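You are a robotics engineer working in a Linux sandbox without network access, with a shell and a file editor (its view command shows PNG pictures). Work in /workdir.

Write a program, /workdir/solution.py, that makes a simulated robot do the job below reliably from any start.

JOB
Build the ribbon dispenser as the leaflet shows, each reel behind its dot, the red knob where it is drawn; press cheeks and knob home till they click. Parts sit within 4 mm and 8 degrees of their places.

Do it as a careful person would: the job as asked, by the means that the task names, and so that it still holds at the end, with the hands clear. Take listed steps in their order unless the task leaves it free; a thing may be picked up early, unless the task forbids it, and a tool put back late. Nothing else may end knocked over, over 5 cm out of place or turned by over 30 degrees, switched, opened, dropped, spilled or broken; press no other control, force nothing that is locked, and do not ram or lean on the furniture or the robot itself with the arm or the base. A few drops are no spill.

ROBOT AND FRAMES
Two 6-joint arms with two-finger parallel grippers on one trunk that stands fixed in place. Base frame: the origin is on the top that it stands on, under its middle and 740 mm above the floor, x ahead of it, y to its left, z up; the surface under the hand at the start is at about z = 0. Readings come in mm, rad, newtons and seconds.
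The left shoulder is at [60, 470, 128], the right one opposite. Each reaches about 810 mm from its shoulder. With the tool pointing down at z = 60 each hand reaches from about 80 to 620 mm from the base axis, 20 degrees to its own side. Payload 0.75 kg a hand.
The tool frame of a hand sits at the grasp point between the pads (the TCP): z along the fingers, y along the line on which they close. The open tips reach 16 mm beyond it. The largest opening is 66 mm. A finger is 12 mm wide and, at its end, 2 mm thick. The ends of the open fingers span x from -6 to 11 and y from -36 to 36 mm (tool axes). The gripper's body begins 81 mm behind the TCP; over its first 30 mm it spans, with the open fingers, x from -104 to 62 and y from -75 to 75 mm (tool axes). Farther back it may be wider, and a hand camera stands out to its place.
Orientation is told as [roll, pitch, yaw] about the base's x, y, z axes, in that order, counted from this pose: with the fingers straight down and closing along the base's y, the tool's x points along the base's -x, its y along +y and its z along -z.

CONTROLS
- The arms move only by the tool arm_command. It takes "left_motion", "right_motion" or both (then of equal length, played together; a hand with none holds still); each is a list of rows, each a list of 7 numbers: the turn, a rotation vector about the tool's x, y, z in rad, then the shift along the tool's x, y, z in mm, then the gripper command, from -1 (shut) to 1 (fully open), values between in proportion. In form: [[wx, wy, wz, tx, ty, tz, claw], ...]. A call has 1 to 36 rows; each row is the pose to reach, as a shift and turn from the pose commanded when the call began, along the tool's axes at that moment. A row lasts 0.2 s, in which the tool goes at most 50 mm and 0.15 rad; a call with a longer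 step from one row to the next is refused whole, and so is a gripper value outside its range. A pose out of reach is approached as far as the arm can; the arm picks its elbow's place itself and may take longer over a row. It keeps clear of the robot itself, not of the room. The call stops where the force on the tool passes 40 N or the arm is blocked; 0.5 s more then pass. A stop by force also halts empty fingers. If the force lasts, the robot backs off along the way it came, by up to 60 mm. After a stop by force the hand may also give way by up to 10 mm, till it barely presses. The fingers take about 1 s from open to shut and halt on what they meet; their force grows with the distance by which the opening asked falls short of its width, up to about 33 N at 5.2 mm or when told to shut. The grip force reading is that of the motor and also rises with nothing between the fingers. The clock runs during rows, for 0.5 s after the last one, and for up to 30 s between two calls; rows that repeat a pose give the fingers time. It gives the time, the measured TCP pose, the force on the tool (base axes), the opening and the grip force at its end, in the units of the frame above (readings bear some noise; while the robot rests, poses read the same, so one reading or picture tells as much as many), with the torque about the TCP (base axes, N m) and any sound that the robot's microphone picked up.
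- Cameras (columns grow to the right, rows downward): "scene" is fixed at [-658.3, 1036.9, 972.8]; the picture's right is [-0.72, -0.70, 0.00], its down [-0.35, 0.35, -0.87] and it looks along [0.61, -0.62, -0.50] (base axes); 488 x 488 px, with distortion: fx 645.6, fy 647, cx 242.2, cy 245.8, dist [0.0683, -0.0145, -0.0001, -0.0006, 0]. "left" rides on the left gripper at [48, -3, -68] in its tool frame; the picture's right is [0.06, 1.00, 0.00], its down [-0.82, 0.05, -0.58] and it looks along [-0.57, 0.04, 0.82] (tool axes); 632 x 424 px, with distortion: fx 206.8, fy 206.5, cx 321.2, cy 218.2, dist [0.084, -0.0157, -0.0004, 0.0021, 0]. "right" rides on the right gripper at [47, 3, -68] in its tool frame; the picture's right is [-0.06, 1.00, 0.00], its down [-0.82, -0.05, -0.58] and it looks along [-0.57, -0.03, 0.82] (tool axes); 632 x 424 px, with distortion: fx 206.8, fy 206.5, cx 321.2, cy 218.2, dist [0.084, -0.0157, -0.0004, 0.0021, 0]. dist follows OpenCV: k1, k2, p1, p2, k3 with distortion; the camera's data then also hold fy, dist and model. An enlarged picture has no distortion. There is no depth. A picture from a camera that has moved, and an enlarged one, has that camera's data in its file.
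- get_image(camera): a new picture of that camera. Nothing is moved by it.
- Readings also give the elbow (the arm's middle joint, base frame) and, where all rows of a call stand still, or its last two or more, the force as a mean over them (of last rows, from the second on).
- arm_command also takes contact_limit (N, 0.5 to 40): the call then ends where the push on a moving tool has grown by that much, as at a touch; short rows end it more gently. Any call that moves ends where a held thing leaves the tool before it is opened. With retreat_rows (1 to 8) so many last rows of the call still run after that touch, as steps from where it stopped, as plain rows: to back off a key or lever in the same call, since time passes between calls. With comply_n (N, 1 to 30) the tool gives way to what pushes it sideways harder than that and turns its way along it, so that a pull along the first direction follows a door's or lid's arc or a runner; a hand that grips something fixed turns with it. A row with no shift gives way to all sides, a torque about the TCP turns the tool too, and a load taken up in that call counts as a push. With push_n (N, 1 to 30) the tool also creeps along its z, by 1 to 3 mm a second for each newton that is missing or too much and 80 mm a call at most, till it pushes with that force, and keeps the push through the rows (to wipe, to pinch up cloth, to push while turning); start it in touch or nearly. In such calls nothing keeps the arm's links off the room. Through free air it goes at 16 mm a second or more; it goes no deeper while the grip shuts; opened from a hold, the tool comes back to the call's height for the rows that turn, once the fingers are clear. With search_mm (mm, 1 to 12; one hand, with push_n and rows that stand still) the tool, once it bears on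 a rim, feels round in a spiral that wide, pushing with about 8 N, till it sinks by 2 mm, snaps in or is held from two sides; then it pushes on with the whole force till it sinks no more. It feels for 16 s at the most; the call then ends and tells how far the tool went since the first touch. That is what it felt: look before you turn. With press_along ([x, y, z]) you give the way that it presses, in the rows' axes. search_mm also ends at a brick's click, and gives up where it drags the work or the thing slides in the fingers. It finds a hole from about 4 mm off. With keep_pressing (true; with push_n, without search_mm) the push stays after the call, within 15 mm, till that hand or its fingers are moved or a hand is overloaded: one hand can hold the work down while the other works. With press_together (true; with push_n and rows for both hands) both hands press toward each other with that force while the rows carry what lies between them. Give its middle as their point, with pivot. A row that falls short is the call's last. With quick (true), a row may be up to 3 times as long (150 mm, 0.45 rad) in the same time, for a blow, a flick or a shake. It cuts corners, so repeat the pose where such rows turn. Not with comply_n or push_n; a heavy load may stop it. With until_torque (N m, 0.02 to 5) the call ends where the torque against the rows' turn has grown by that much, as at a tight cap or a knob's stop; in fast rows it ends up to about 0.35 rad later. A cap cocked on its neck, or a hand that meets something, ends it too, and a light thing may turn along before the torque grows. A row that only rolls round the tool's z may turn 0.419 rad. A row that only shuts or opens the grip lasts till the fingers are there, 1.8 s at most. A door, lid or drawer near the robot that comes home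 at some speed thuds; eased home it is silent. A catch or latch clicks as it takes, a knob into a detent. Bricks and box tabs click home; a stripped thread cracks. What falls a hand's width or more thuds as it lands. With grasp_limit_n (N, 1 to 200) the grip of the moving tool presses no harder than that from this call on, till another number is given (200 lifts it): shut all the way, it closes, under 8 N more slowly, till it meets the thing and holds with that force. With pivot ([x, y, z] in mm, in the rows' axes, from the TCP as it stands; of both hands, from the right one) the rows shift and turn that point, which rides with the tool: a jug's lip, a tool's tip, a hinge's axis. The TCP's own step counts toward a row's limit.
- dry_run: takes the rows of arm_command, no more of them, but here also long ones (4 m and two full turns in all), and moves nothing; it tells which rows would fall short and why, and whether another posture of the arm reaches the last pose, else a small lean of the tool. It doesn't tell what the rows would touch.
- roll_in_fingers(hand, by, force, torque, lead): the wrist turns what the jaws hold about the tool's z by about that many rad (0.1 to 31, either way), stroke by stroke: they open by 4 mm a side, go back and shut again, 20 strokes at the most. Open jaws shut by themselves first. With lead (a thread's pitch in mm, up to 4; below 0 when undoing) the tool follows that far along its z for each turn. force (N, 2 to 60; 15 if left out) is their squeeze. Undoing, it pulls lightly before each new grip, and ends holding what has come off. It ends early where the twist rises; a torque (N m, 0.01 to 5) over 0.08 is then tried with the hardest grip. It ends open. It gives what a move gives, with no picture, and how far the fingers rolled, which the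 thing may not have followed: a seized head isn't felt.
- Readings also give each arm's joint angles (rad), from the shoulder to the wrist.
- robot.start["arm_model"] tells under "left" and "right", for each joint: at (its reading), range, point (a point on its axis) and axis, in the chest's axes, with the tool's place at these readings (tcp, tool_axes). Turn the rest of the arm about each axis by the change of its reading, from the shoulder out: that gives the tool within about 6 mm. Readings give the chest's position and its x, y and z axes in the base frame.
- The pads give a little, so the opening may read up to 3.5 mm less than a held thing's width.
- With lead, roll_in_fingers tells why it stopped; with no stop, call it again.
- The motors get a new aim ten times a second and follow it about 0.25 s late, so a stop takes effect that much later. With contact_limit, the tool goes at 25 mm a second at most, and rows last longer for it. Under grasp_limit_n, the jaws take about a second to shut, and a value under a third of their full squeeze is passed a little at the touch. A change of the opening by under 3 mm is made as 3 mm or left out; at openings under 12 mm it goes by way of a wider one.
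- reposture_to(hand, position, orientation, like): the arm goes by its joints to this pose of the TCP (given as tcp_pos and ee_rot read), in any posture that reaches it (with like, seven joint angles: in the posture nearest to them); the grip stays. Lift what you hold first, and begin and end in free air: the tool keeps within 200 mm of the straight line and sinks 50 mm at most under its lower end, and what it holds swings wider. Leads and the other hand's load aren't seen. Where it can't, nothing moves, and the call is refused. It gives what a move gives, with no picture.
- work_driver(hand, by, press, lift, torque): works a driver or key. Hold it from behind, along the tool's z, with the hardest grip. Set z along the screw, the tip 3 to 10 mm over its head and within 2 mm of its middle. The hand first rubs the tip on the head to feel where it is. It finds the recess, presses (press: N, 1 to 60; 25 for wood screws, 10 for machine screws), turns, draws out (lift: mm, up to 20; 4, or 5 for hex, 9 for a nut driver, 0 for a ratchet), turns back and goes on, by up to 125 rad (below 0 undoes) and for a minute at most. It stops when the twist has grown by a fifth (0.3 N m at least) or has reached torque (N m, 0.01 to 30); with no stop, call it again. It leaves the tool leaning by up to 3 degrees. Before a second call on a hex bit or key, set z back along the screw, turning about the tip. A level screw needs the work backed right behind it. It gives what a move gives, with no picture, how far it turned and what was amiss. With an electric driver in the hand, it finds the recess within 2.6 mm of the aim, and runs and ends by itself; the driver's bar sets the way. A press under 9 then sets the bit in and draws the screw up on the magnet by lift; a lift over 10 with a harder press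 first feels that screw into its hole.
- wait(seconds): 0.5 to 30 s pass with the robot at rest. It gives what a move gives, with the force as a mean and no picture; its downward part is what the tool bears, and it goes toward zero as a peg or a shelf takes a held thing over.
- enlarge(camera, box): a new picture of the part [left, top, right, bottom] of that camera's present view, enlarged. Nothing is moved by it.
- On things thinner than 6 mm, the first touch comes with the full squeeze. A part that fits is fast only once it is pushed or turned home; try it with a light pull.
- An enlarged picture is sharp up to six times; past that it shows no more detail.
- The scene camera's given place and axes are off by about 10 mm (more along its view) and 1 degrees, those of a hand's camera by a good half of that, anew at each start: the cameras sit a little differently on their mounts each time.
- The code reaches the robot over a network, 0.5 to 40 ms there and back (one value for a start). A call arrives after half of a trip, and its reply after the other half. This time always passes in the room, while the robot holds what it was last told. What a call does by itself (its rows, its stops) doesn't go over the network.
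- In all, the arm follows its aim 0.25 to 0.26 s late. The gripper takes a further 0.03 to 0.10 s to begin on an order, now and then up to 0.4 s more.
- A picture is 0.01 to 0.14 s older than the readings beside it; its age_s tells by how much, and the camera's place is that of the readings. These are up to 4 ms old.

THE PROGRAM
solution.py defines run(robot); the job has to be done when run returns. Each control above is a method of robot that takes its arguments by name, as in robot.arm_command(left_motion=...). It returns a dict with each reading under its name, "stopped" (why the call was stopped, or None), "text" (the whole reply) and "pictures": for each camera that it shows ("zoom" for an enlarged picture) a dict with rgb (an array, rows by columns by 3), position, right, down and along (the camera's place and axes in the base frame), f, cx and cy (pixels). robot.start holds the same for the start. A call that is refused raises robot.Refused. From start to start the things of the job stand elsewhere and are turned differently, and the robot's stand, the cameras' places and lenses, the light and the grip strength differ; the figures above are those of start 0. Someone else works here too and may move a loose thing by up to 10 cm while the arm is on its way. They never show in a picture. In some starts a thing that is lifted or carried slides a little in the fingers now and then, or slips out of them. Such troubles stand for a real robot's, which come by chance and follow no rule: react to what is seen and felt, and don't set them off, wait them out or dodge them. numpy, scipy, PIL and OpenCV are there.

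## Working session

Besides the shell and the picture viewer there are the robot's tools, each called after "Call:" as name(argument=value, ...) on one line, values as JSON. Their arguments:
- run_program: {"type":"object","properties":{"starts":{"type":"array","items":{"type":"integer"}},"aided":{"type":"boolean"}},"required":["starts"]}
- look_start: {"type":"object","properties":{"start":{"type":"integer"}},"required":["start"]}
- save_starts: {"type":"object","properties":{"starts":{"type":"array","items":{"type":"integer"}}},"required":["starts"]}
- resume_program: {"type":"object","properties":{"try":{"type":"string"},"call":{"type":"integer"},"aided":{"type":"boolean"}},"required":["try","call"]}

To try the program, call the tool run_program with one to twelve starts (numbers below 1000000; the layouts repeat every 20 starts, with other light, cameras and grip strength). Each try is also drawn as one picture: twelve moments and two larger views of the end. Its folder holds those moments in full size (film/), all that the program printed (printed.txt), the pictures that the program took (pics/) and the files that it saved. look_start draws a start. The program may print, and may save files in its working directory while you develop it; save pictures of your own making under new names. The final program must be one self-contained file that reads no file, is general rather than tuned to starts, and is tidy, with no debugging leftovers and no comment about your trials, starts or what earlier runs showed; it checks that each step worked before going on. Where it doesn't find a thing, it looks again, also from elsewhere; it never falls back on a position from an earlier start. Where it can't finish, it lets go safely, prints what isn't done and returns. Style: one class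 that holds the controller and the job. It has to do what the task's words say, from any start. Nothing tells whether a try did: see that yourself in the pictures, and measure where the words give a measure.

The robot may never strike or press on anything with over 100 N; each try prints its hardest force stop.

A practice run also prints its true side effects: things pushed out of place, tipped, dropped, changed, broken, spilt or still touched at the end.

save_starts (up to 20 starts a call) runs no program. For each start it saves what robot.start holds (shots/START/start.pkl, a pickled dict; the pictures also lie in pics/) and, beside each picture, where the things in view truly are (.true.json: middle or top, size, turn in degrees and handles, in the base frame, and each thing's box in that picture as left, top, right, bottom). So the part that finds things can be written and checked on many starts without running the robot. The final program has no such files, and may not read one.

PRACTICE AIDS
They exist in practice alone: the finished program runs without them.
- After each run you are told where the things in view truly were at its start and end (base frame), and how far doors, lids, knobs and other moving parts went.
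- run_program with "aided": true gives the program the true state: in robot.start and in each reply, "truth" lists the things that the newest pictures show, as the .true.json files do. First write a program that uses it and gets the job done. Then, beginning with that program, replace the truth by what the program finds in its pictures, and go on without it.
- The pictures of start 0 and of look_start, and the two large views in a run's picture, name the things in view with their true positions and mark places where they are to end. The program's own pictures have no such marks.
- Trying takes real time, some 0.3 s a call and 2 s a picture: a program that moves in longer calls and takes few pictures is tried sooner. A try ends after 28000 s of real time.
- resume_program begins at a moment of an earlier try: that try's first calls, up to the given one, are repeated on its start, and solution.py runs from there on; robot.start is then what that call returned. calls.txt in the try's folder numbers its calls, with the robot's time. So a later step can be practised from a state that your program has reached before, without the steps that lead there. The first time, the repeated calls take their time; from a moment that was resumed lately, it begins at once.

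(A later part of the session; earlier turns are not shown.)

```bash
cd /workdir/dev && cat job.py
```

```text
#<<
    # ------------------------------------------------------------ finding the parts

    def surroundings(self, but=None):
        """The base and all parts whose places are known."""
        return ([body(BASE, self.base)] + self.fitted(self.base, but)
                + [body(part.form, part.T) for part in self.parts if part.T is not None and part is not but])

    def spot(self, arm, parts, thorough):
        """Looks for parts from where the arm is."""
        wide = self.look(arm)
        for part in parts:
            known = self.surroundings()
            if part.form is ROD:
                self.spot_rod(arm, wide, known)
                continue
            best = Record(likeness=part.bar, T=None)
            for seed in seeds(wide, part, [thing for thing in known if thing.form is CHEEK], self.base, thorough):
                if best.likeness > 0.75 or hidden(seed[None], eye_of(wide), wide.fingers)[0]:
                    continue
                view = self.look(arm, seed, 50)
                for askew in (False, True)[:1 + thorough]:
                    thing = locate(view, part, seed, view.fingers + known, askew)
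                    thing.likeness -= 0.06 * askew + 0.003 * max(0, 110 - thing.seen) * (part.form is CHEEK)
                    log('spot', part.name, askew, round(thing.likeness, 2), thing.seen, ps(thing.T))
                    if all(map(in_work_area, apply(thing.T, part.form.edges[::9, :3]) - 5 * EX)):
                        best = max(best, thing, key=lambda t: t.likeness)
                    if best.likeness > 0.75:
                        break
            part.T = best.T
        for part in parts:
            if part.T is not None and self.on_seat(part, inv(self.base) @ part.T):
                part.T, part.placed = None, True

    def rod_guesses(self, arm, wide, known):
        """Rough fits of the rod, each with the view that it was made in."""
        if self.rod.taken:
            yield locate_threaded_rod(wide, self.base @ self.rod.seat, wide.fingers + known), wide
        for patch in sorted(wood_patches(wide), key=lambda patch: np.linalg.norm(patch.T[:3, 3] - self.rod.near))[:3]:
            view = self.look(arm, patch.rim, 30)
            for guess in locate_rod(view, self.rod, patch, view.fingers + known)[:3]:
                yield guess, view

    def spot_rod(self, arm, wide, known):
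        best = Record(likeness=0.55, T=None)
        for guess, view in self.rod_guesses(arm, wide, known):
            near = self.look(arm, apply(guess.T, [(0, 0, -10), (0, 0, 30)]), 25)
            search(near, [guess], guess, grid(None, None, None, (12, 1), (12, 1), None), near.fingers + known, 1.0)
            thing = refine([near, view], self.rod, guess.T, near.fingers + known, 1.5 * DEG, 4.0)
            log('spot rod', round(thing.likeness, 2), ps(thing.T))
            best = max(best, thing, key=lambda t: t.likeness)
            if best.likeness > 0.8:
                break
        self.rod.T = best.T

    def survey(self, parts, enough=1):
        """Looks for parts from one lookout after another, the nearest to where they should be first, till
        enough of them are found."""
        near, taken = parts[0].near, any(part.taken for part in parts)
        spots = [(arm, np.array([x, arm.side * y, 10.0])) for arm in self.arms
                 for x, y in ((430, 210 - 80 * (arm is self.left)), (300, 60), (400, 40), (280, 250), (400, 380),
                              (170, 180), (250, 450))]
        lookouts = [(arm, target, 0) for arm, target in sorted(spots, key=lambda spot: np.linalg.norm((spot[1] - near)[:2]))]
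        if taken:
            arms = sorted(self.arms, key=lambda arm: -arm.side * near[1])
            lookouts[:0] = [(arm, near * [1, 1, 0], swing) for swing in (0, 70, -70) for arm in arms][self.surveys % 3:][:3]
        for count, (arm, target, swing) in enumerate(lookouts):
            missing = [part for part in parts if part.T is None and not part.placed]
            if len(parts) - len(missing) >= enough:
                return
            for axes in (tool_axes(swing * DEG, -15 * DEG), self.outward(arm, target, swing, 25),
                         self.outward(arm, target, swing)):
                T = self.viewpoint(arm, target, 320, axes)
                if self.strain(arm, T) < np.inf and not arm.held:
                    self.park(self.other(arm))
                    arm.opening = OPEN
                    self.travel(arm, T)
                    self.surveys += 1
                    self.spot(arm, missing, taken or count > 1)
                    break

    def resight(self, arm, part):
        """Looks again at a loose part, which has to be about where it was."""
        view = self.look(arm, apply(part.T, part.form.edges[::5, :3]), 16)
        others, best = view.fingers + self.surroundings(part), Record(merit=0.6, T=None)
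        for twists in (grid(None, None, None, (8, 1), (8, 1), None),
                       grid(None, None, (9 * DEG, 3 * DEG), (13.5, 1.5), (13.5, 1.5), (9, 3))):
            thing = body(part.form, part.T)
            search(view, [thing], thing, twists, others, 1.0)
            thing = refine([view], part, thing.T, others, np.array([1.5, 1.5, 3]) * DEG, (4, 4, 3), (1.2, 0.7, 0.35))
            log('resight', round(thing.merit, 2), tw(part.T, thing.T))
            best = max(best, thing, key=lambda t: t.merit)
            if best.merit > 0.8:
                break
        part.near, part.T = part.T[:3, 3], best.T
        if part.T is None:
            raise Setback('the %s is not where it was' % part.name)

    # ------------------------------------------------------------ planning

    def access(self, arm, part, T, hold, others):
        """The easiest way to have the hand at a hold of a part that is at T: its cost, and the
        part's pose as that hold counts it."""
        outline = np.vstack([finger_points(min(hold.width + 8, OPEN)), HAND_POINTS])
        bottom = apply(T, part.form.edges[:, :3])[:, 2].min()
        bounds = self.limits + [body(SPAN, self.base)] * self.reels[0].placed
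        best = Record(cost=np.inf)
        for likeness in likenesses(part.form):
            tool = T @ likeness @ hold.T
            if tool[2, 2] > -0.4:
                continue
            points = apply(tool, outline)
            if points[:, 2].min() < bottom or (points[:, 0] - 0.33 * points[:, 2]).max() > LEAFLET_X:
                continue
            room = min(clearance(points, others), clearance(points[-len(HAND_POINTS):], bounds))
            if room > 1:
                failures = sum(np.linalg.norm(twist_between(tool, old) * [40, 40, 40, 1, 1, 1]) < 12 for old in part.failed)
                cost = (self.strain(arm, tool) + 2 * (1 + tool[2, 2]) + max(0.0, 4 - room) / 2
                        + 0.3 * max(0.0, tool[0, 0]) + 2 * failures)
                if cost < best.cost:
                    cost += 2 * (self.strain(arm, self.backed(tool, 45)) == np.inf)
                    best = min(best, Record(cost=cost, T=T @ likeness), key=lambda way: way.cost)
        return best

    def stops(self, part, others):
        """Poses in which a part may be put down, on the free table round the base."""
        y = self.station[1, 3]
        for place in ((322, -40), (322, 40), (240, y + 185), (240, y - 185), (150, y + 140), (150, y - 140)):
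            for stance, yaws in stances(part.form)[:2]:
                for yaw in yaws[::3]:
                    T = flat(*place, 0, yaw) @ frame(apply(stance, part.form.middle) * [-1, -1, 0]) @ stance
                    if clearance(apply(T, part.form.edges[:, :3]), others + self.limits) > 8:
                        yield T

    def route(self, part):
        """The best arm and hold to bring a part to its seat, or else to a stop on the way there."""
        self.survey([part])
        if part.T is None:
            part.bar = 0.6
            raise Setback('the %s is not to be seen lying loose' % part.name)
        others = self.surroundings(part)

        def open_ways(T, ways):
            found = [Record(arm=w.arm, hold=w.hold, start=w.end, end=self.access(w.arm, part, T, w.hold, others),
                            cost=w.cost) for w in ways]
            for way in found:
                way.cost += way.end.cost
            return sorted([way for way in found if way.cost < np.inf], key=lambda way: way.cost)

        ways = [Record(arm=arm, hold=hold, end=None, cost=hold.cost) for arm in self.arms for hold in grips(part.form)]
        takes, seat = open_ways(part.T, ways), self.base @ part.seat
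        plans = [Record(final=True, **vars(way)) for way in open_ways(seat, takes)[:1]]
        if takes and not (plans and plans[0].cost < 7):
            fits = open_ways(seat, ways)
            for stop in self.stops(part, others):
                for way in open_ways(stop, takes)[:1]:
                    way.cost += 3 + min([onward.cost for onward in open_ways(stop, fits)] + [30])
                    plans.append(Record(final=False, **vars(way)))
        if not plans:
            part.near, part.T = part.T[:3, 3], None
            raise Setback('the %s is out of reach' % part.name)
        return min(plans, key=lambda plan: plan.cost)

    # ------------------------------------------------------------ taking and holding

    def backed(self, T, distance):
        return T @ frame((0, 0, -distance))

    def widest(self, part, hold):
        """The opening, with as much to spare as there is room for, at which the fingers go round a part."""
        for spare in (18, 14, 10, 6):
            opening = min(hold.width + spare, OPEN)
            if clearance(apply(part.T @ hold.T, finger_points(opening)), self.surroundings(part)) > min(2, spare / 2 - 3):
                return opening
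        raise Setback('there is no room for the fingers beside the %s' % part.name)

    def take(self, part, plan, lift=25.0):
        """Takes a part and lifts it clear."""
        arm, hold, part.T = plan.arm, plan.hold, plan.start.T
        part.failed.append(part.T @ hold.T)
        self.park(self.other(arm))
        arm.opening = OPEN
        self.travel(arm, self.backed(part.T @ hold.T, 75))
        self.resight(arm, part)
        arm.opening = self.widest(part, hold)
        self.move(arm, self.backed(part.T @ hold.T, 40))
        if self.settle(arm, self.backed(part.T @ hold.T, 40), 1.5, 3) > 10:
            raise Setback('the hand does not get to the %s' % part.name)
        self.resight(arm, part)
        part.taken, tool = True, part.T @ hold.T
        if not self.move(arm, self.backed(tool, 32), tool, step=10) or self.settle(arm, tool, 1.0, 3) > 5:
            raise Setback('the fingers do not get round the %s' % part.name)
        slide = twist_between(inv(hold.T), inv(self.hand(arm)) @ part.T) * [0, 1, 0, 1, 0, 1]
        self.open_to(arm, 0)
        arm.held, part.T = Record(part=part, hold=hold, T=nudged(inv(hold.T), slide), setbacks=0), None
        self.check_grip(arm)
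        if lift:
            self.move(arm, shifted(self.hand(arm), lift * EZ), step=10)
        self.check_held(arm)
        part.failed.pop()

    def gripping(self, arm):
        return -4.5 < arm.width - arm.held.hold.width < 2.5

    def check_grip(self, arm):
        if not self.gripping(arm):
            raise Setback('the %s is not in the fingers' % arm.held.part.name)

    def check_held(self, arm):
        """Sees how the part sits in the fingers."""
        self.check_grip(arm)
        part = arm.held.part
        view = self.look(arm, apply(self.hand(arm) @ arm.held.T, part.form.edges[::5, :3]), 12)
        others = view.fingers + self.surroundings(part)
        spread = (np.array([1, 2, 1]) * DEG, (2, 1, 2), (1.0, 0.5, 0.25), view.hand)
        thing = refine([view], part, arm.held.T, others, *spread)
        if thing.merit < 0.8:
            pad = body(None, np.eye(4), parent=body(None, frame(PAD_X * EX), parent=view.hand))
            slid = body(part.form, frame(-PAD_X * EX) @ arm.held.T, parent=pad)
            search(view, [slid], pad, grid(None, (21 * DEG, 1.5 * DEG), None, (10, 1), None, (12, 1)), others, 1.0)
            slid = refine([view], part, inv(view.hand.T) @ world(slid), others, *spread)
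            thing = slid if slid.merit > thing.merit + 0.12 else thing
        log('held', part.name, round(thing.merit, 2), tw(arm.held.T, thing.T))
        if thing.merit > 0.55:
            arm.held.T = thing.T
        if np.linalg.norm(turn_of(arm.held.T @ arm.held.hold.T)) > 8 * DEG:
            arm.held.hold = Record(T=inv(arm.held.T), width=arm.held.hold.width)

    def let_go(self, arm, room=8.0):
        """Opens the fingers by so much and backs off. Returns where the part was left."""
        T = self.hand(arm) @ arm.held.T
        self.open_to(arm, min(arm.held.hold.width + room, OPEN))
        arm.held = None
        self.back_off(arm)
        return T

    def back_off(self, arm, distance=60.0):
        if arm.adrift:
            self.retreat(arm, -distance * self.hand(arm)[:3, 2])
        else:
            self.move(arm, self.backed(self.hand(arm), distance))

    def set_down(self, arm, T):
        part = arm.held.part
        self.travel(arm, shifted(T @ inv(arm.held.T), 25 * EZ))
        self.check_held(arm)
        tool = T @ inv(arm.held.T)
        self.settle(arm, shifted(tool, 10 * EZ), 1.5, 4)
        self.move(arm, shifted(tool, -1.0 * EZ), step=4)
        self.let_go(arm, 16)
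        part.T = T

    def holding(self, arm, T):
        """The tool's pose with its part at T in the base's frame."""
        return self.base @ T @ inv(arm.held.T)

    def held_at(self, arm):
        """The held part's pose in the base's frame."""
        return inv(self.base) @ self.hand(arm) @ arm.held.T

    def bring(self, arm, T, within=1.0):
        """Brings the held part to a pose in the base's frame, by a fresh look at both."""
        self.move(arm, self.holding(arm, T), step=12)
        self.check_held(arm)
        self.sight_base(arm)
        self.settle(arm, self.holding(arm, T), within)

    def put_aside(self, arm):
        """Puts down what the hand holds, if anything."""
        if not arm.held:
            return
        part, hold = arm.held.part, arm.held.hold
        others = self.surroundings(part)
        end = min([self.access(arm, part, shifted(T, 3 * EZ), hold, others) for T in self.stops(part, others)]
                  + [Record(cost=np.inf)], key=lambda way: way.cost)
        if end.cost < np.inf:
            self.set_down(arm, end.T)
        else:
            self.travel(arm, frame((240, self.station[1, 3] + 190 * arm.side, 90), self.hand(arm)[:3, :3]))
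            T = self.hand(arm) @ arm.held.T
            points = np.vstack([apply(T, part.form.edges[:, :3]), apply(self.hand(arm), finger_points(OPEN))])
            self.move(arm, shifted(self.hand(arm), (3 - points[:, 2].min()) * EZ), step=8)
            part.near = self.let_go(arm, 20)[:3, 3]

    def fetch(self, part, offset):
        """Takes a part and carries it near its seat. Returns the arm and the seat as its hold counts it."""
< truncated lines 287-441 >
...ays = [self.base @ frame((x, side * y, z), tool_axes(side * -90 * DEG, lean * DEG))
                for side in (-1, 1) for x in (55, 80) for lean in (0, 12)]
        arm.opening = OPEN
        self.travel(arm, min(ways, key=lambda T: self.strain(arm, T) + 0.5 * (1 + T[2, 2])))

    def watch(self, arm, out, before=None):
        """Looks at the purple end from a hand that stands by, with the rod so far out. Gives the base's pose, the
        way across the rod that this view can tell, and how far the tip is seen off the hole that way."""
        guess, fresh = (before.base, 0) if before else (self.base, 1)
        view = self.look(arm, apply(guess, [(x, y, z) for x in (-10, 125) for y, z in ((-48, 20), (14, 62))]), 0)
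        view.lab *= np.clip(40 / np.median(view.lab[..., 0]), 1, 3)
        base = body(BASE, np.eye(4), np.array([0.4 * fresh, 0.4 * fresh, 1.5]) * DEG, (4, 4, 1.5 * fresh), body(None, guess))
        things = [base] + [body(part.form, part.seat, parent=base) for part in self.cheeks[1:] + self.reels[2:]]
        search(view, things, base, grid(None, None, None, (18, 1), (4, 1), None), view.fingers, 1.0)
        fit([view], things, view.fingers, (1.5, 0.7, 0.35))
        base = body(BASE, world(base))
        across, off = unit(np.cross(apply(inv(base.T), eye_of(view)) - PINK_HOLE, EX)), 0.0
        if 21 < out < 40:
            pivot = body(None, frame(PINK_HOLE), (0, 1.5 * DEG, 1.5 * DEG), 0, base)
            rod = body(ROD, shifted(self.rod.seat, -out * EX - PINK_HOLE), 0, (2, 0, 0), pivot)
            cheek = body(CHEEK, self.cheeks[1].seat, 0, 1.0, base)
            others = view.fingers + [base] + [body(REEL, reel.seat, parent=base) for reel in self.reels]
            swings = np.arange(-14, 14.1, 0.5)[:, None] * np.r_[np.cross(EX, across) / (2 * SLOT_X), 0, 0, 0]
            search(view, [rod], pivot, swings, others + [cheek], 0.7)
            fit([view], [rod, cheek], others, (0.7, 0.35))
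            if rod.match > 0.7:
                off = across @ (2 * SLOT_X * pivot.T[:3, 0] - (cheek.T - cheek.prior)[:3, 3])
            log('tip', round(out), round(rod.match, 2), rod.seen, across * off)
        return Record(base=base.T, across=across, off=off)

    def threaded(self, T):
        """Whether a rod at T is in or at the hole of the pink cheek."""
        hole = apply(inv(T) @ self.base, PINK_HOLE)
        return np.hypot(*hole[:2]) < 16 and 0 < hole[2] < ROD_LENGTH + 10

    def fit_rod(self, part):
        if not any(arm.held for arm in self.arms):
            self.survey([part])
        if part.T is not None and self.threaded(part.T):
            plan = self.route(part)
            self.take(part, plan, 0)
            arm, seat = plan.arm, inv(self.base) @ plan.end.T
            self.stand_by(self.other(arm))
        else:
            arm, seat = self.fetch(part, -(ROD_LENGTH + 22) * EX + 15 * EZ)
            self.stand_by(self.other(arm))
            self.bring(arm, shifted(seat, -(ROD_LENGTH + 16) * EX))
        self.thread(arm, seat)
        self.let_go(arm, 20)
        part.placed = True
        self.confirm(arm, part)

    def thread(self, arm, seat):
        """Feeds the rod in step by step, while the other hand watches the base and the tip. Where the tip
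        catches, it is drawn back and aimed anew."""
        helper, (entry, tip) = self.other(arm), np.zeros((2, 3))
        asides = [turn(EX * way * DEG) @ (size * EZ) for size in (2.0, 4.0) for way in (0, 120, 240, 180, 300, 60)]

        def aim():
            line_up = frame(PINK_HOLE + entry + 0.6 * EZ, turn(np.cross(EX, tip) / (2 * SLOT_X)))
            return self.holding(arm, line_up @ shifted(seat, -out * EX - PINK_HOLE))

        out, lag = (seat - self.held_at(arm))[0, 3], 0.0
        seen = self.watch(helper, out)
        self.base_touched()
        while out > 0:
            stride = 4 if 20 < out < 36 else 8 if 12 < out < 52 or out > ROD_LENGTH - 4 else 16
            out = max(0, out - (2.5 if lag > 3 else 1 if abs(seen.off) > 2 and out < 33 else stride))
            went = self.creep(arm, aim())
            log('rod', round(out), tw(shifted(seat, -out * EX), self.held_at(arm)), arm.force)
            before, seen = seen, self.watch(helper, out + lag, seen)
            moved = inv(before.base) @ seen.base
            self.base = self.base @ flat(*moved[:2, 3], 0, heading(moved[:3, 0]))
            self.check_held(arm)
            lag = (seat - self.held_at(arm))[0, 3] - out
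            if out + lag > 12 and (lag > 6 or not went):
                log('JAM', lag, tw(np.eye(4), moved))
                if not asides:
                    raise Setback('the rod does not go through')
                out, lag, aside = out + lag + 8, 0.0, asides.pop(0)
                self.creep(arm, aim())
                if out > ROD_LENGTH - 20:
                    entry = aside
                else:
                    seen, miss = self.sight_tip(helper, out)
                    tip = np.clip(tip - miss if np.linalg.norm(miss) > 1.5 else tip + aside, -10, 10)
                self.settle(arm, aim(), 1.0, 4)
            elif lag < 3:
                tip = np.clip(tip - 0.6 * seen.off * seen.across, -10, 10)

    def sight_tip(self, arm, out):
        """Looks at the rod's tip from above and from the side. Returns the last look and the tip's miss."""
        looks = []
        for above in (True, False):
            self.stand_by(arm, above)
            looks.append(self.watch(arm, out))
        ways, offs = np.array([look.across for look in looks]), [look.off for look in looks]
        return looks[-1], np.linalg.solve(ways.T @ ways + 0.03 * np.eye(3), ways.T @ offs)

    def backing(self, side):
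        """The tool's pose, in the base's frame, with the back of its shut fingers flat against the knob
        (side 1) or the head of the rod (side -1)."""
        x = SLOT_X + 6 + KNOB_LENGTH if side > 0 else -SLOT_X - 5 - HEAD_LENGTH
        axes = tool_axes(np.pi * (side > 0), -20 * DEG)
        return frame(np.array([x, MIDLINE, SLOT_FLOOR + HOLE_HEIGHT - 10]) - axes @ [-1.2, 0, 16], axes)

    def hover_at_end(self, arm, side):
        """Brings a hand over an end of the rod, and checks the part there."""
        arm.opening = OPEN
        self.travel(arm, self.base @ shifted(self.backing(side), [20 * side, 0, 40]))
        self.confirm(arm, self.knob if side > 0 else self.rod)
        arm.opening = 0

    def touch_end(self, arm, side):
        """Lays the shut fingers against an end of the rod."""
        T = self.base @ shifted(self.backing(side), 9 * side * EX)
        self.move(arm, T)
        self.settle(arm, T)
        self.move(arm, self.base @ shifted(self.backing(side), 2 * (side > 0) * EX), step=3)

    def ease_off(self, *arms):
        self.lean(*[(arm, self.hand(arm), np.zeros(3)) for arm in arms])

    def fit_knob(self, part):
        arm, seat = self.fetch(part, 35 * EX + 15 * EZ)
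        helper, clicks = self.other(arm), self.clicks
        self.hover_at_end(helper, -1)
        asides = ((-0.5, 1), (-0.5, 3), (-0.5, -1), (1.5, 1), (-2.5, 1))
        if not any(self.slide_knob(arm, shifted(seat, (0, y, z))) for y, z in asides):
            raise Setback('the knob does not go onto the rod')
        part.placed, part.unclicked = True, self.clicks == clicks
        self.let_go(arm, 16)
        self.back_off(helper)
        if not part.unclicked:
            self.inspect()

    def slide_knob(self, arm, seat):
        """Slides the knob onto the rod, against the other hand and no harder than the grip can bear.
        Returns whether it is on."""
        helper, clicks, way = self.other(arm), self.clicks, self.base[:3, 0]
        self.bring(arm, shifted(seat, 19 * EX), 0.8)
        self.touch_end(helper, -1)
        self.base_touched()
        for out in (14, 10):
            self.creep(arm, self.holding(arm, shifted(seat, out * EX)))
        for force in (2, 6, 10):
            went = self.lean((arm, self.holding(arm, shifted(seat, max(3.0, out - 3.5) * EX)), -force * way),
                             (helper, self.base @ self.backing(-1), force * way))
            log('knob', force, tw(seat, self.held_at(arm)), arm.force, tw(self.backing(-1), inv(self.base) @ self.hand(helper)), helper.force)
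            out, *aside = (self.held_at(arm) - seat)[:3, 3]
            gap = out - (inv(self.base) @ self.hand(helper) - self.backing(-1))[0, 3]
            if self.clicks > clicks or not went or np.hypot(*aside) > 7:
                break
        self.ease_off(arm, helper)
        self.move(helper, shifted(self.hand(helper), -10 * way))
        if self.clicks > clicks or gap < 7.5 and np.hypot(*aside) < 4:
            return True
        self.move(arm, shifted(self.hand(arm), (22 - (self.held_at(arm) - seat)[0, 3]) * way), step=8)
        return False

    def press_knob(self, part):
        """Presses knob and rod together between the backs of both hands' fingers."""
        ends = min([list(zip(self.arms, sides)) for sides in ((-1, 1), (1, -1))],
                   key=lambda ends: sum(self.strain(arm, self.base @ self.backing(side)) for arm, side in ends))
        for step in (self.hover_at_end, self.touch_end):
            for arm, side in sorted(ends, key=lambda end: end[1]):
                step(arm, side)
        clicks, way = self.clicks, self.base[:3, 0]
        self.base_touched()
        for force in range(4, 42, 4):
            went = self.lean(*[(arm, self.base @ self.backing(side), -side * force * way) for arm, side in ends])
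            misses = np.array([(inv(self.base) @ self.hand(arm) - self.backing(side))[:3, 3] for arm, side in ends])
            gap = sum(side * miss[0] for (_, side), miss in zip(ends, misses))
            log('squeeze', force, round(gap, 1), misses[0], misses[1], self.left.force, self.right.force)
            pressed = min(abs(arm.force @ way) for arm in self.arms)
            part.unclicked = self.clicks == clicks and not (pressed > 30 and gap < 6.5)
            if not part.unclicked or not went or np.abs(misses).max() > 8:
                break
        self.ease_off(*self.arms)
        for arm, side in ends:
            self.move(arm, shifted(self.hand(arm), 12 * side * way), shifted(self.hand(arm), 20 * side * way + 70 * EZ))
            arm.opening = OPEN
        if part.unclicked:
            raise Setback('the knob has not clicked')
        self.inspect()

    # ------------------------------------------------------------ the whole job

    def choose_station(self):
        """Picks the place to build in, between the rack and the board, and marks what the hands keep off."""
        self.survey(self.reels, 4)
        rack = np.clip(np.median([reel.T[1, 3] for reel in self.reels if reel.T is not None] or [-290]), -300, -130)
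        self.station = flat(240, 0.6 * rack + 84, 0, -90 * DEG)
        self.limits = [body(Record(solids=[solid]), np.eye(4)) for solid in
                       (block(350, 520, -500, 500, -9, 26), block(190, 520, rack + 595, 900, -9, 118))]

    def get_clear(self, arm):
        """Takes a hand away from the work, with what it still holds."""
        if arm.held and not self.gripping(arm):
            arm.held.part.near, arm.held = self.hand(arm)[:3, 3], None
        if arm.held and arm.held.part is self.rod and self.threaded(self.hand(arm) @ arm.held.T):
            for out in np.arange((self.rod.seat - self.held_at(arm))[0, 3] + 20, ROD_LENGTH + 40, 20):
                seat = frame(self.rod.seat[:3, 3], axes_with_z(EX, self.held_at(arm)[:3, 0]))
                self.creep(arm, self.holding(arm, shifted(seat, -out * EX)))
        if self.hand(arm)[2, 3] < 100:
            if arm.held:
                self.retreat(arm, 50 * EZ)
            else:
                self.open_to(arm, min(arm.width + 12, OPEN))
                self.back_off(arm)
        if not arm.held and arm.opening < OPEN:
            self.open_to(arm, OPEN)

    def recover(self):
        """Gets both hands clear after a setback, and finds out how things stand."""
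        for arm in self.arms:
            self.get_clear(arm)
        for part in self.parts:
            if part.T is not None:
                part.near, part.T = part.T[:3, 3], None
        if self.base is not None:
            self.base_touched()
            self.find_base()
        for arm in self.arms:
            if arm.held:
                arm.held.setbacks += 1
                if arm.held.setbacks > 1:
                    self.put_aside(arm)
        if self.station is not None:
            self.inspect()

    def undone(self):
        return [part for part in self.parts if part.unclicked or not part.placed]

    def next_step(self):
        """Does the next thing that the job needs."""
        if self.station is None:
            self.get_ready()
            self.choose_station()
        if self.off_station() > (40 if self.cheeks[0].placed else 20):
            for arm in self.arms:
                self.put_aside(arm)
            self.shift_base()
        for arm in self.arms:
            if self.views_of_base(arm) < 6:
                self.learn_arm(arm)
        part = self.undone()[0]
        for arm in self.arms:
            if arm.held and arm.held.part is not part:
                self.put_aside(arm)
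        if part.form is CHEEK:
            self.press_cheek(part) if part.placed else self.fit_cheek(part)
        elif part.form is REEL:
            self.fit_reel(part)
        elif part.form is ROD:
            self.fit_rod(part)
        else:
            self.press_knob(part) if part.placed else self.fit_knob(part)

    def build(self):
        """Does the job step by step. After a setback it gets clear, looks how things stand and goes on."""
        setbacks, shaken = 0, False
        for _ in range(60):
            try:
                if shaken:
                    self.recover()
                shaken = False
                if not self.undone() or setbacks > MOST_SETBACKS:
                    break
                self.next_step()
            except (Setback, self.robot.Refused, np.linalg.LinAlgError) as setback:
                print('Setback: %s.' % setback)
                log('SETBACK', setback)
                setbacks, shaken = setbacks + 1, True
                if setbacks > MOST_SETBACKS + 2:
                    break
        self.finish()

    def finish(self):
        """Puts down what the hands still hold, takes them clear and tells what is not done."""
        for step in (self.get_clear, self.put_aside, self.park):
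            for arm in self.arms:
                try:
                    step(arm)
                except (Setback, self.robot.Refused) as setback:
                    print('Setback: %s.' % setback)
        missing = [part.name + (' (not clicked home)' if part.placed else '') for part in self.undone()]
        print('Not done: %s.' % ', '.join(missing) if missing else 'The ribbon dispenser is built.')
```

```bash
cd /workdir/dev && cat ctl.py
```

```text
from grips import *
#<<
# ---------------------------------------------------------------- the robot and the job

SIGHT = unit([-0.14, 0, 1])                               # the clearest line of sight, in tool axes
HAND_POINTS = np.array([(x, y, z) for x in (-35, 15, 62) for y in range(-75, 76, 25) for z in (-81, -111)]
                       + [(x, y, z) for x, z in ((-104, -100), (-104, -150), (-70, -90), (58, -62), (38, -62))
                          for y in (-25, 0, 25)], float)
STIFFNESS = np.array([100.0, 280, 280, 60, 80, 20])       # of the joints, N m / rad
CARRY_HEIGHT, OPEN, TURNING_X = 140.0, 66.0, 212.0
MOST_SETBACKS = 12


class Setback(Exception):
    """A step did not go as it should."""


def new_part(name, form, tint, seat):
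    """A part: its seat on the base, its pose T while it lies loose and known, where to look for it first,
    the bar that its likeness has to pass, whether it has been taken, is on its seat and has yet to click,
    and the grips that failed on it."""
    return Record(name=name, form=form, tint=tint, seat=seat, T=None, taken=False, placed=False, failed=[],
                  near=np.array([420.0, -210 if form is REEL else 130, 0]), bar=0.72 if form is CHEEK else 0.6,
                  unclicked=form is CHEEK or form is KNOB)


def on_axle(x):
    return frame((x, MIDLINE, SLOT_FLOOR + HOLE_HEIGHT), turn(EY * 90 * DEG))


def read_pose(reply, name):
    return frame(reply[name + '_tcp_pos'], tool_axes(*reply[name + '_ee_rot'][::-1]))


class Dispenser:
    """Drives both arms and builds the ribbon dispenser."""

    def __init__(self, robot):
        self.robot = robot
        start = robot.start
        chest = frame(start['chest position'], np.array(start['chest axes']).T)
        self.arms = []
        for name, side in (('left', 1), ('right', -1)):
            chain, read = arm_chain(start['arm_model'][name], chest), read_pose(start, name)
            mount = inv(read) @ camera_pose(start['pictures'][name])
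            self.arms.append(Record(name=name, side=side, chain=chain, true=chain, errors=np.zeros(18), aim=read,
                                    bias=np.zeros(6), adrift=False, opening=OPEN, mount=mount, lens=mount, held=None,
                                    wide=make_view(start['pictures'][name], None)))
        self.left, self.right = self.arms
        self.sightings, self.rests, self.surveys, self.clicks = [], [], 0, 0
        self.base = self.station = None
        self.limits = []
        self.cheeks = [new_part(end + ' cheek', CHEEK, 'brown', frame((x, MIDLINE, SLOT_FLOOR)))
                       for end, x in (('pink', -SLOT_X), ('purple', SLOT_X))]
        self.reels = [new_part(colour + ' reel', REEL, colour, on_axle(x)) for colour, x in zip(COLOURS, POCKET_X)]
        self.rod = new_part('rod', ROD, 'beech', on_axle(-SLOT_X - 5))
        self.knob = new_part('knob', KNOB, 'red', on_axle(SLOT_X + 6))
        self.parts = self.cheeks + self.reels + [self.rod, self.knob]
        self.note(start)

    # ------------------------------------------------------------ moving

    def note(self, reply):
        for arm in self.arms:
            angles = np.array(reply[arm.name + '_joint angles'])[JOINTS]
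            arm.q = joints_for(arm.chain, read_pose(reply, arm.name), angles, bounded=False)[0]
            arm.width = reply[arm.name + '_width']
            arm.force = np.array(reply[arm.name + '_ft_force'], float)
        heard = reply['text'].partition('heard')[2].partition('\n')[0]
        self.clicks += 'snap' in heard or 'click' in heard
        for cheek in self.cheeks:
            cheek.unclicked |= 'pop' in heard
        self.reply = reply

    def hand(self, arm):
        return forward(arm.true, arm.q)[0]

    def play(self, *courses, **options):
        """Plays (arm, joint aims) courses of equal length. Returns whether they ran to their end."""
        for first in range(0, len(courses[0][1]), 36):
            motions = {}
            for arm, course in courses:
                back, rows = inv(arm.aim), []
                for q in course[first:first + 36]:
                    arm.aim = forward(arm.chain, q)[0]
                    step = back @ arm.aim
                    rows.append([*turn_of(step).tolist(), *step[:3, 3].tolist(), arm.opening / 33 - 1])
                motions[arm.name + '_motion'] = rows
            try:
                self.note(self.robot.arm_command(**motions, **options))
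                stopped = self.reply['stopped'] or 'out of reach' in self.reply['text']
            except self.robot.Refused:
                stopped = True
            if stopped or 'push_n' in options:
                for arm, _ in courses:
                    arm.aim, arm.goal, arm.adrift = read_pose(self.reply, arm.name), np.zeros(6), True
            if 'left the tool' in (self.reply['stopped'] or ''):
                raise Setback('a part has slipped from the fingers')
            if stopped:
                return False
        return True

    def follow(self, arm, path, rest=2, **options):
        """Leads the arm along joint angles, aiming past each by most of the joints' friction."""
        self.reset_aim(arm)
        reach = np.linalg.norm((forward(arm.true, path[-1])[0][:3, 3] - arm.true.points[0])[:2])
        friction = np.array([3.0, 0.02 * reach, 5.0, 0.5, 0.0, 3.5]) / 1000
        course, sense, turned = [], np.zeros(6), arm.q.copy()
        for q in path:
            moved = np.abs(q - turned) > 8e-4
            sense, turned = np.where(moved, np.sign(q - turned), sense), np.where(moved, q, turned)
            course.append(q + arm.bias + friction * sense)
        arm.goal = path[-1]
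        return self.play((arm, self.spaced(arm, course + [course[-1]] * rest + [path[-1] + arm.bias])), **options)

    def spaced(self, arm, course):
        """The course, with aims put in where a step would be too long for a row."""
        aims, here = [self.aimed(arm)], arm.aim
        for q in course:
            last, here = here, forward(arm.chain, q)[0]
            step = twist_between(last, here)
            count = 1 + int(max(np.linalg.norm(step[:3]) / 0.135, np.linalg.norm(step[3:]) / 45))
            aims += list(np.linspace(aims[-1], q, count + 1)[1:])
        return aims[1:]

    def aimed(self, arm):
        return joints_for(arm.chain, arm.aim, arm.q, bounded=False)[0]

    def path(self, arm, q0, q1, step):
        """Joint angles that take the tool along a straight line, step mm a row, easing in and out."""
        a, b = forward(arm.true, q0)[0], forward(arm.true, q1)[0]
        length = max(np.linalg.norm(b[:3, 3] - a[:3, 3]), 330 * np.abs(q1 - q0).max(),
                     330 * np.linalg.norm(twist_between(a, b)[:3]))
        count = int(np.ceil(1.3 * length / step + 0.01))
        t = np.arange(1, count + 1) / count
        path = []
        for share in 0.55 * t + 0.45 * t * t * (3 - 2 * t):
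            q = q0 + share * (q1 - q0)
            T = frame(a[:3, 3] + share * (b[:3, 3] - a[:3, 3]), forward(arm.true, q)[0][:3, :3])
            path.append(joints_for(arm.true, T, q)[0])
        return path[:-1] + [q1]

    def move(self, arm, *poses, step=20.0, **options):
        """Moves the tool straight to each pose in turn, in the posture that it has."""
        path = [arm.q]
        for T in poses:
            path += self.path(arm, path[-1], joints_for(arm.true, T, path[-1])[0], step)
        return self.follow(arm, path[1:], **options)

    def travel(self, arm, T, height=CARRY_HEIGHT):
        """Moves the tool up, across and down to a pose."""
        here, goal = self.hand(arm), posture_for(arm.true, T)[0]
        stops = [goal]
        if np.linalg.norm((T - here)[:2, 3]) > 30 or np.abs(goal - arm.q).max() > 0.4:
            stops = [self.raised(arm, arm.q, height), self.raised(arm, goal, height), goal]
        path = [arm.q]
        for q in stops:
            if np.abs(q - path[-1]).max() > 1e-3 or q is goal:
                path += self.path(arm, path[-1], q, 28.0)
        if not self.follow(arm, path[1:]):
            raise Setback('the %s arm was stopped on its way' % arm.name)

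    def raised(self, arm, q, height):
        """Joint angles with the tool lifted to a height, and drawn in as far as that needs."""
        T = forward(arm.true, q)[0]
        if T[2, 3] >= height:
            return q
        inward = unit((arm.true.points[0] - T[:3, 3]) * [1, 1, 0])
        for back in range(0, 90, 10):
            lifted, miss = joints_for(arm.true, shifted(T, (height - T[2, 3]) * EZ + back * inward), q)
            if miss < 1:
                break
        return lifted

    def settle(self, arm, T, within=1.2, tries=6):
        """Corrects the aim till the readings put the tool at a pose. Returns the miss that is left."""
        goal, bias = joints_for(arm.true, T, arm.q)[0], arm.bias
        for _ in range(tries):
            if np.abs(arm.goal - goal).max() < 1e-3:
                arm.bias = np.clip(arm.bias + 0.6 * np.clip(goal - arm.q, -0.015, 0.015), -0.04, 0.04)
            if self.miss(arm, T) < within:
                break
            self.follow(arm, self.path(arm, arm.q, goal, 10.0))
        if self.miss(arm, T) > 5:
            arm.bias = bias
        return self.miss(arm, T)

    def creep(self, arm, T):
        """Moves the tool to a pose nearby, and corrects the next aim by what it has missed."""
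        went = self.move(arm, T, step=6)
        if went:
            arm.bias = np.clip(arm.bias + 0.55 * np.clip(arm.goal - arm.q, -0.008, 0.008), -0.05, 0.05)
        return went

    def miss(self, arm, T):
        return float(np.linalg.norm(twist_between(self.hand(arm), T) * [60, 60, 60, 1, 1, 1]))

    def still(self, arm, rows):
        return arm, [self.aimed(arm)] * rows

    def open_to(self, arm, opening, **options):
        arm.opening = float(opening)
        self.play(self.still(arm, 2), **options)

    def along(self, arm, way):
        """A true direction, as the arm's own controls count it in its tool's axes."""
        ahead = joints_for(arm.true, shifted(self.hand(arm), 5 * way), arm.q, bounded=False)[0]
        return unit((inv(forward(arm.chain, arm.q)[0]) @ forward(arm.chain, ahead)[0])[:3, 3]).tolist()

    def retreat(self, arm, shift):
        """Shifts the aim straight, from wherever it is."""
        length = np.linalg.norm(shift)
        way, count = np.array(self.along(arm, unit(shift))), int(length / 8) + 1
        rows = [[0, 0, 0, *(way * length * min(1, (i + 1) / count)).tolist(), arm.opening / 33 - 1]
                for i in range(count + 1)]
        self.note(self.robot.arm_command(**{arm.name + '_motion': rows}))
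        arm.aim, arm.goal, arm.adrift = read_pose(self.reply, arm.name), np.zeros(6), True

    def reset_aim(self, arm):
        """Makes the commanded pose known again, if a call has shifted it."""
        if arm.adrift:
            aim = forward(arm.chain, arm.q + arm.bias)[0]
            angles = Rotation.from_matrix(aim[:3, :3] @ tool_axes()).as_euler('xyz')
            try:
                self.note(self.robot.reposture_to(hand=arm.name, position=aim[:3, 3].tolist(), orientation=angles.tolist(),
                                                  like=list(self.reply[arm.name + '_joint angles'])))
            except self.robot.Refused:
                return
            arm.aim, arm.adrift = aim, False

    def give(self, arm, force):
        """How far (mm) the tool gives way to a force."""
        J = forward(arm.true, arm.q)[1][3:]
        return J @ (J.T @ force / 1000 / STIFFNESS)

    def lean(self, *pushes):
        """For each (arm, pose, force) the aim goes to the pose and on by what makes that force."""
        courses = []
        for arm, T, force in pushes:
            goal = joints_for(arm.true, T, arm.q)[0]
            torque = forward(arm.true, goal)[1][3:].T @ force / 1000
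            first = self.aimed(arm)
            last = goal + arm.bias + torque / STIFFNESS
            courses.append((arm, [first + share * (last - first) for share in (0.25, 0.5, 0.75, 1, 1, 1)]))
            arm.goal = np.zeros(6)
        return self.play(*courses)

    def room(self, arm, q):
        """How far (mm) the arm is from meeting the robot's own body."""
        T = forward(arm.chain, q)[0]
        wrist = apply(T, -200 * EZ)
        forearm = wrist + 150 * unit((arm.chain.points[0] - wrist) * [1, 1, 0])
        return min(np.hypot(*apply(T, HAND_POINTS)[:, :2].T).min() - 85, np.hypot(*wrist[:2]) - 178,
                   np.hypot(*forearm[:2]) - 150, np.hypot(wrist[0], wrist[2] - 128) - 178)

    def strain(self, arm, T, floor=12.0):
        """How awkward a tool pose is for an arm: 0 if easy, infinite if it is not to be had."""
        q, miss = posture_for(arm.true, T)
        room = self.room(arm, q)
        if miss > 0.5 or room < 0 or apply(T, HAND_POINTS)[:, 2].min() < floor:
            return np.inf
        return (max(0.0, 1.0 - q[2]) * 3 + max(0.0, 0.6 - abs(q[4])) * 4 + max(0.0, q[4] - 1.6) * 4
                + max(0.0, abs(q[5]) - 2.5) * 3 + max(0.0, 25 - room) / 15)

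    def park(self, arm):
        T = frame((230, arm.side * 400, 210), tool_axes(0, -10 * DEG))
        if np.linalg.norm((T - self.hand(arm))[:3, 3]) > 40:
            self.travel(arm, T)

    def other(self, arm):
        return self.right if arm is self.left else self.left

    # ------------------------------------------------------------ seeing

    def look(self, arm, points=None, margin=12.0):
        """A picture from the hand's camera, enlarged to the given points and a margin (mm) round them."""
        if points is None:
            picture = self.robot.get_image(camera=arm.name)['pictures'][arm.name]
        else:
            wide = arm.wide
            wide.camera = body(None, self.hand(arm) @ arm.lens)
            around = np.reshape(points, (-1, 1, 3)) + margin * np.vstack([np.eye(3), -np.eye(3)])
            uv = np.clip(project(wide, around.reshape(-1, 3)), 0, wide.size)
            half = wide.size / 2 * np.clip((np.ptp(uv, axis=0) / wide.size).max(), 1 / 6, 0.98)
            middle = np.clip((uv.min(0) + uv.max(0)) / 2, half, wide.size - half)
            box = np.r_[middle - half, middle + half].tolist()
            picture = self.robot.enlarge(camera=arm.name, box=box)['pictures']['zoom']
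        arm.q = joints_for(arm.chain, camera_pose(picture) @ inv(arm.mount), arm.q, bounded=False)[0]
        hand = body(None, self.hand(arm))
        view = make_view(picture, body(None, arm.lens, parent=hand))
        view.arm, view.q, view.hand, view.fingers = arm, arm.q, hand, fingers(FINGER, arm.width, hand)
        return view

    def viewpoint(self, arm, target, distance, axes):
        """The tool pose with these axes from which the camera sees a point well."""
        return frame(np.asarray(target, float) - axes @ (arm.lens[:3, 3] + distance * SIGHT), axes)

    def outward(self, arm, target, swing=0.0, pitch=0.0, roll=0.0):
        """Tool axes that face from the arm's shoulder to a point, swung, pitched and rolled (degrees)."""
        yaw = heading(np.asarray(target) - arm.true.points[0])
        return turn(EZ * yaw) @ turn(EY * -pitch * DEG + EX * roll * DEG) @ tool_axes(swing * DEG)

    def locate_lens(self, arm):
        """Finds where the camera truly sits on the hand, from the open fingers in its picture."""
        for _ in range(2):
            view = self.look(arm, apply(self.hand(arm), [(0, y, z) for y in (-40, 40) for z in (20, -15)]), 8)
            view.camera = body(None, np.eye(4), 0.6 * DEG, (6, 6, 12), parent=body(None, arm.mount))
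            pair = fingers(FINGER_OUTLINE, arm.width, None)
            search(view, pair, view.camera, grid(None, None, None, (15, 1.5), (15, 1.5), (40, 2.5)))
            fit([view], pair, blurs=(2, 1, 0.5, 0.25))
            if min(finger.match for finger in pair) < 0.7:
                return False
            arm.lens = world(view.camera)
            if min(finger.seen for finger in pair) > 54:
                break
        return True

    def views_of_base(self, arm):
        return sum(s.arm is arm for s in self.sightings)

    def base_points(self):
        return apply(self.base, [(x, y, DECK) for x in (-120, 120) for y in (-48, 48)])

    def fitted(self, base, but=None):
        return [body(part.form, base @ part.seat) for part in self.parts if part.placed and part is not but]

    def in_hands(self):
        return [body(arm.held.part.form, self.hand(arm) @ arm.held.T) for arm in self.arms if arm.held]

    def sight_base(self, arm, wide=False, held=False):
        """Looks for the base from where the arm is. Unless the hand holds it, the sighting also teaches
        the arm's errors."""
        count = self.views_of_base(arm)
        slack = (5.0, 3.0, 2.0)[count] * DEG if count < 3 else 0.6 * DEG
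        view = self.look(arm, None if wide or self.base is None else self.base_points(), 10 + 500 * slack)
        for guess in [self.base] * (count >= 3) + base_guesses(view)[:3]:
            hiding = view.fingers + self.fitted(guess) + self.in_hands()
            base = track_base(view, guess, hiding) if guess is self.base else fit_base(view, guess, hiding, slack)
            if base.match > 0.66 and base.seen > 150 or guess is self.base and base.match > 0.75 and base.seen > 50:
                break
        else:
            return False
        if held:
            self.base = base.T
            return True
        if not self.rests or self.rests[-1] is None:
            self.rests[-1:] = [level(base.T)]
        elif apart(base.T, self.rests[-1]) > 3 + 600 * slack:
            self.rests.append(level(base.T))
        relative = inv(view.hand.T) @ base.T
        weight = np.linalg.inv(base.cov + np.diag(np.r_[[0.1 * DEG] * 3, [0.4] * 3] ** 2))
        self.sightings.append(Record(arm=arm, q=view.q, relative=relative, weight=weight,
                                     rest=len(self.rests) - 1, tried=False))
        calibrate(self.arms, self.sightings, self.rests)
        self.base = forward(arm.true, view.q)[0] @ relative
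        return True

    def base_touched(self):
        if self.rests[-1] is not None:
            self.rests.append(None)

    def find_base(self, arm=None):
        """Finds the base: where it was, and else all over the table."""
        if self.base is not None:
            arm = arm or min(self.arms, key=lambda a: np.linalg.norm((self.hand(a) - self.base)[:2, 3]))
            if np.linalg.norm((self.hand(arm) - self.base)[:2, 3]) < 150 and self.sight_base(arm):
                return arm
            self.park(self.other(arm))
            for pitch, swing in ((10, 0), (25, 40), (25, -40), (40, 0)):
                T = self.viewpoint(arm, self.base[:3, 3], 290, self.outward(arm, self.base[:3, 3], swing, pitch))
                if self.strain(arm, T) < np.inf:
                    self.travel(arm, T)
                    if self.sight_base(arm) or self.sight_base(arm, wide=True):
                        return arm
        for x, y, swing in ((250, 60, 0), (250, 220, 0), (300, 60, 50), (220, 100, -50), (380, 200, 0)):
            for arm in self.arms[::-1]:
                target = (x, arm.side * y, 0)
                T = self.viewpoint(arm, target, 350, self.outward(arm, target, swing * arm.side, 15))
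                if self.strain(arm, T) < np.inf and not arm.held:
                    self.park(self.other(arm))
                    self.travel(arm, T)
                    if self.sight_base(arm, wide=True):
                        return arm
        raise Setback('the base is not to be seen')

    def learn_arm(self, arm, wanted=6):
        """Looks at the base from several sides, to learn how far the arm is from its readings."""
        self.park(self.other(arm))
        for distance, swing, pitch, roll in ((270, 0, 15, 0), (250, 60, 15, 15), (220, 90, 0, -15), (250, -60, 15, -15),
                                             (220, -90, 5, 15), (230, 0, 38, 0), (280, 30, 30, 20), (280, -30, 30, -20),
                                             (300, 70, 35, 0), (300, -70, 35, 0), (330, 0, 45, 0)):
            if self.views_of_base(arm) >= wanted:
                break
            middle = self.base[:3, 3] + DECK * EZ
            T = self.viewpoint(arm, middle, distance, self.outward(arm, middle, swing, pitch, roll))
            if self.strain(arm, T) < np.inf:
                self.travel(arm, T)
                if not self.sight_base(arm):
                    self.sight_base(arm, wide=True)

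    def get_ready(self):
        for arm in sorted(self.arms, key=lambda a: -a.side * self.hand(a)[1, 3]):
            self.park(arm)
        for arm in self.arms:
            for yaw, x in ((0, 300), (-50, 260), (40, 300), (-90, 240)):
                self.travel(arm, frame((x, arm.side * 330, 190), tool_axes(arm.side * yaw * DEG)))
                if self.locate_lens(arm):
                    break
        self.learn_arm(self.find_base())
        self.learn_arm(self.right)

    # ------------------------------------------------------------ the base

    def off_station(self):
        return apart(self.base, self.station)

    def shift_base(self):
        """Brings the base to the station. It is too heavy for a hand to carry, so it stays on the table."""
        for _ in range(6):
            self.find_base()
            if self.off_station() < 15:
                return
            yaw, y = heading(self.base[:3, 0]), np.clip(self.base[1, 3], -40, 0)
            here, plans = level(self.base), []
            ends = [self.station, flat(TURNING_X, y, 0, heading(self.station[:3, 0])), flat(TURNING_X + 10, y, 0, yaw)]
            for arm in self.arms:
                for hold in base_grips(self.reels[0].placed):
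                    first = self.strain(arm, here @ hold.T)
                    plans += [(hold.cost + 3 * i + max(first, self.strain(arm, end @ hold.T)), arm, hold, end)
                              for i, end in enumerate(ends) if first < np.inf and apart(end, here) > 15]
            cost, arm, hold, end = min(plans + [(np.inf,) * 4], key=lambda plan: plan[0])
            if cost == np.inf:
                raise Setback('the base is out of reach')
            self.learn_arm(arm)
            if self.grip_base(arm, hold):
                self.slide_base(arm, hold, end)
            self.open_to(arm, OPEN)
            self.move(arm, self.hover(arm, self.hand(arm), 70))
        raise Setback('the base could not be put in its place')

    def grip_base(self, arm, hold):
        """Takes the base by its rails. Returns whether it has stayed where it was and is in the fingers."""
        arm.opening, before = OPEN, self.base
        self.travel(arm, self.hover(arm, self.base @ hold.T, 70))
        for height in (45, 14, 14):
            if not self.sight_base(arm) or apart(self.base, before) > 20:
                return False
            self.settle(arm, self.hover(arm, self.base @ hold.T, height), 1.2 if height < 20 else 5.0, 3)
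        self.move(arm, self.base @ hold.T, step=8)
        self.settle(arm, self.base @ hold.T, 1.0, 3)
        self.base_touched()
        self.open_to(arm, 0)
        return -4 < arm.width - hold.width < 2.5

    def slide_base(self, arm, hold, end):
        """Slides the base to a pose, turning it where there is room. It trails the hand, which goes on by
        what the camera shows to be missing."""
        here, aim = level(self.base), end
        stops = [posture_for(arm.true, end @ hold.T)[0]]
        if abs(wrap(heading(end[:3, 0]) - heading(here[:3, 0]))) > 20 * DEG:
            stops[:0] = [joints_for(arm.true, shifted(T, (TURNING_X - T[0, 3]) * EX) @ hold.T, q)[0]
                         for T, q in ((here, arm.q), (end, stops[0]))]
        path = [arm.q]
        for q in stops:
            path += self.path(arm, path[-1], q, 14)
        self.base, went = end, self.follow(arm, path[1:])
        for _ in range(4):
            seen = self.sight_base(arm, wide=True, held=True)
            log('slid', seen, tw(end, self.base), tw(aim @ hold.T, self.hand(arm)), arm.width, arm.force, self.reply[arm.name + '_moment'])
            if not went or not seen or not 5 < apart(end, self.base) < 90:
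                break
            aim = nudged(aim, 0.9 * twist_between(level(self.base), end))
            went = self.move(arm, aim @ hold.T, step=8)
        if seen and apart(self.base @ hold.T, self.hand(arm)) < 90:
            self.move(arm, level(self.base) @ hold.T, step=8)

    def hover(self, arm, T, height):
        """A pose so much above T, drawn in as far as the arm needs."""
        q = self.raised(arm, posture_for(arm.true, T)[0], T[2, 3] + height)
        return forward(arm.true, q)[0]
```

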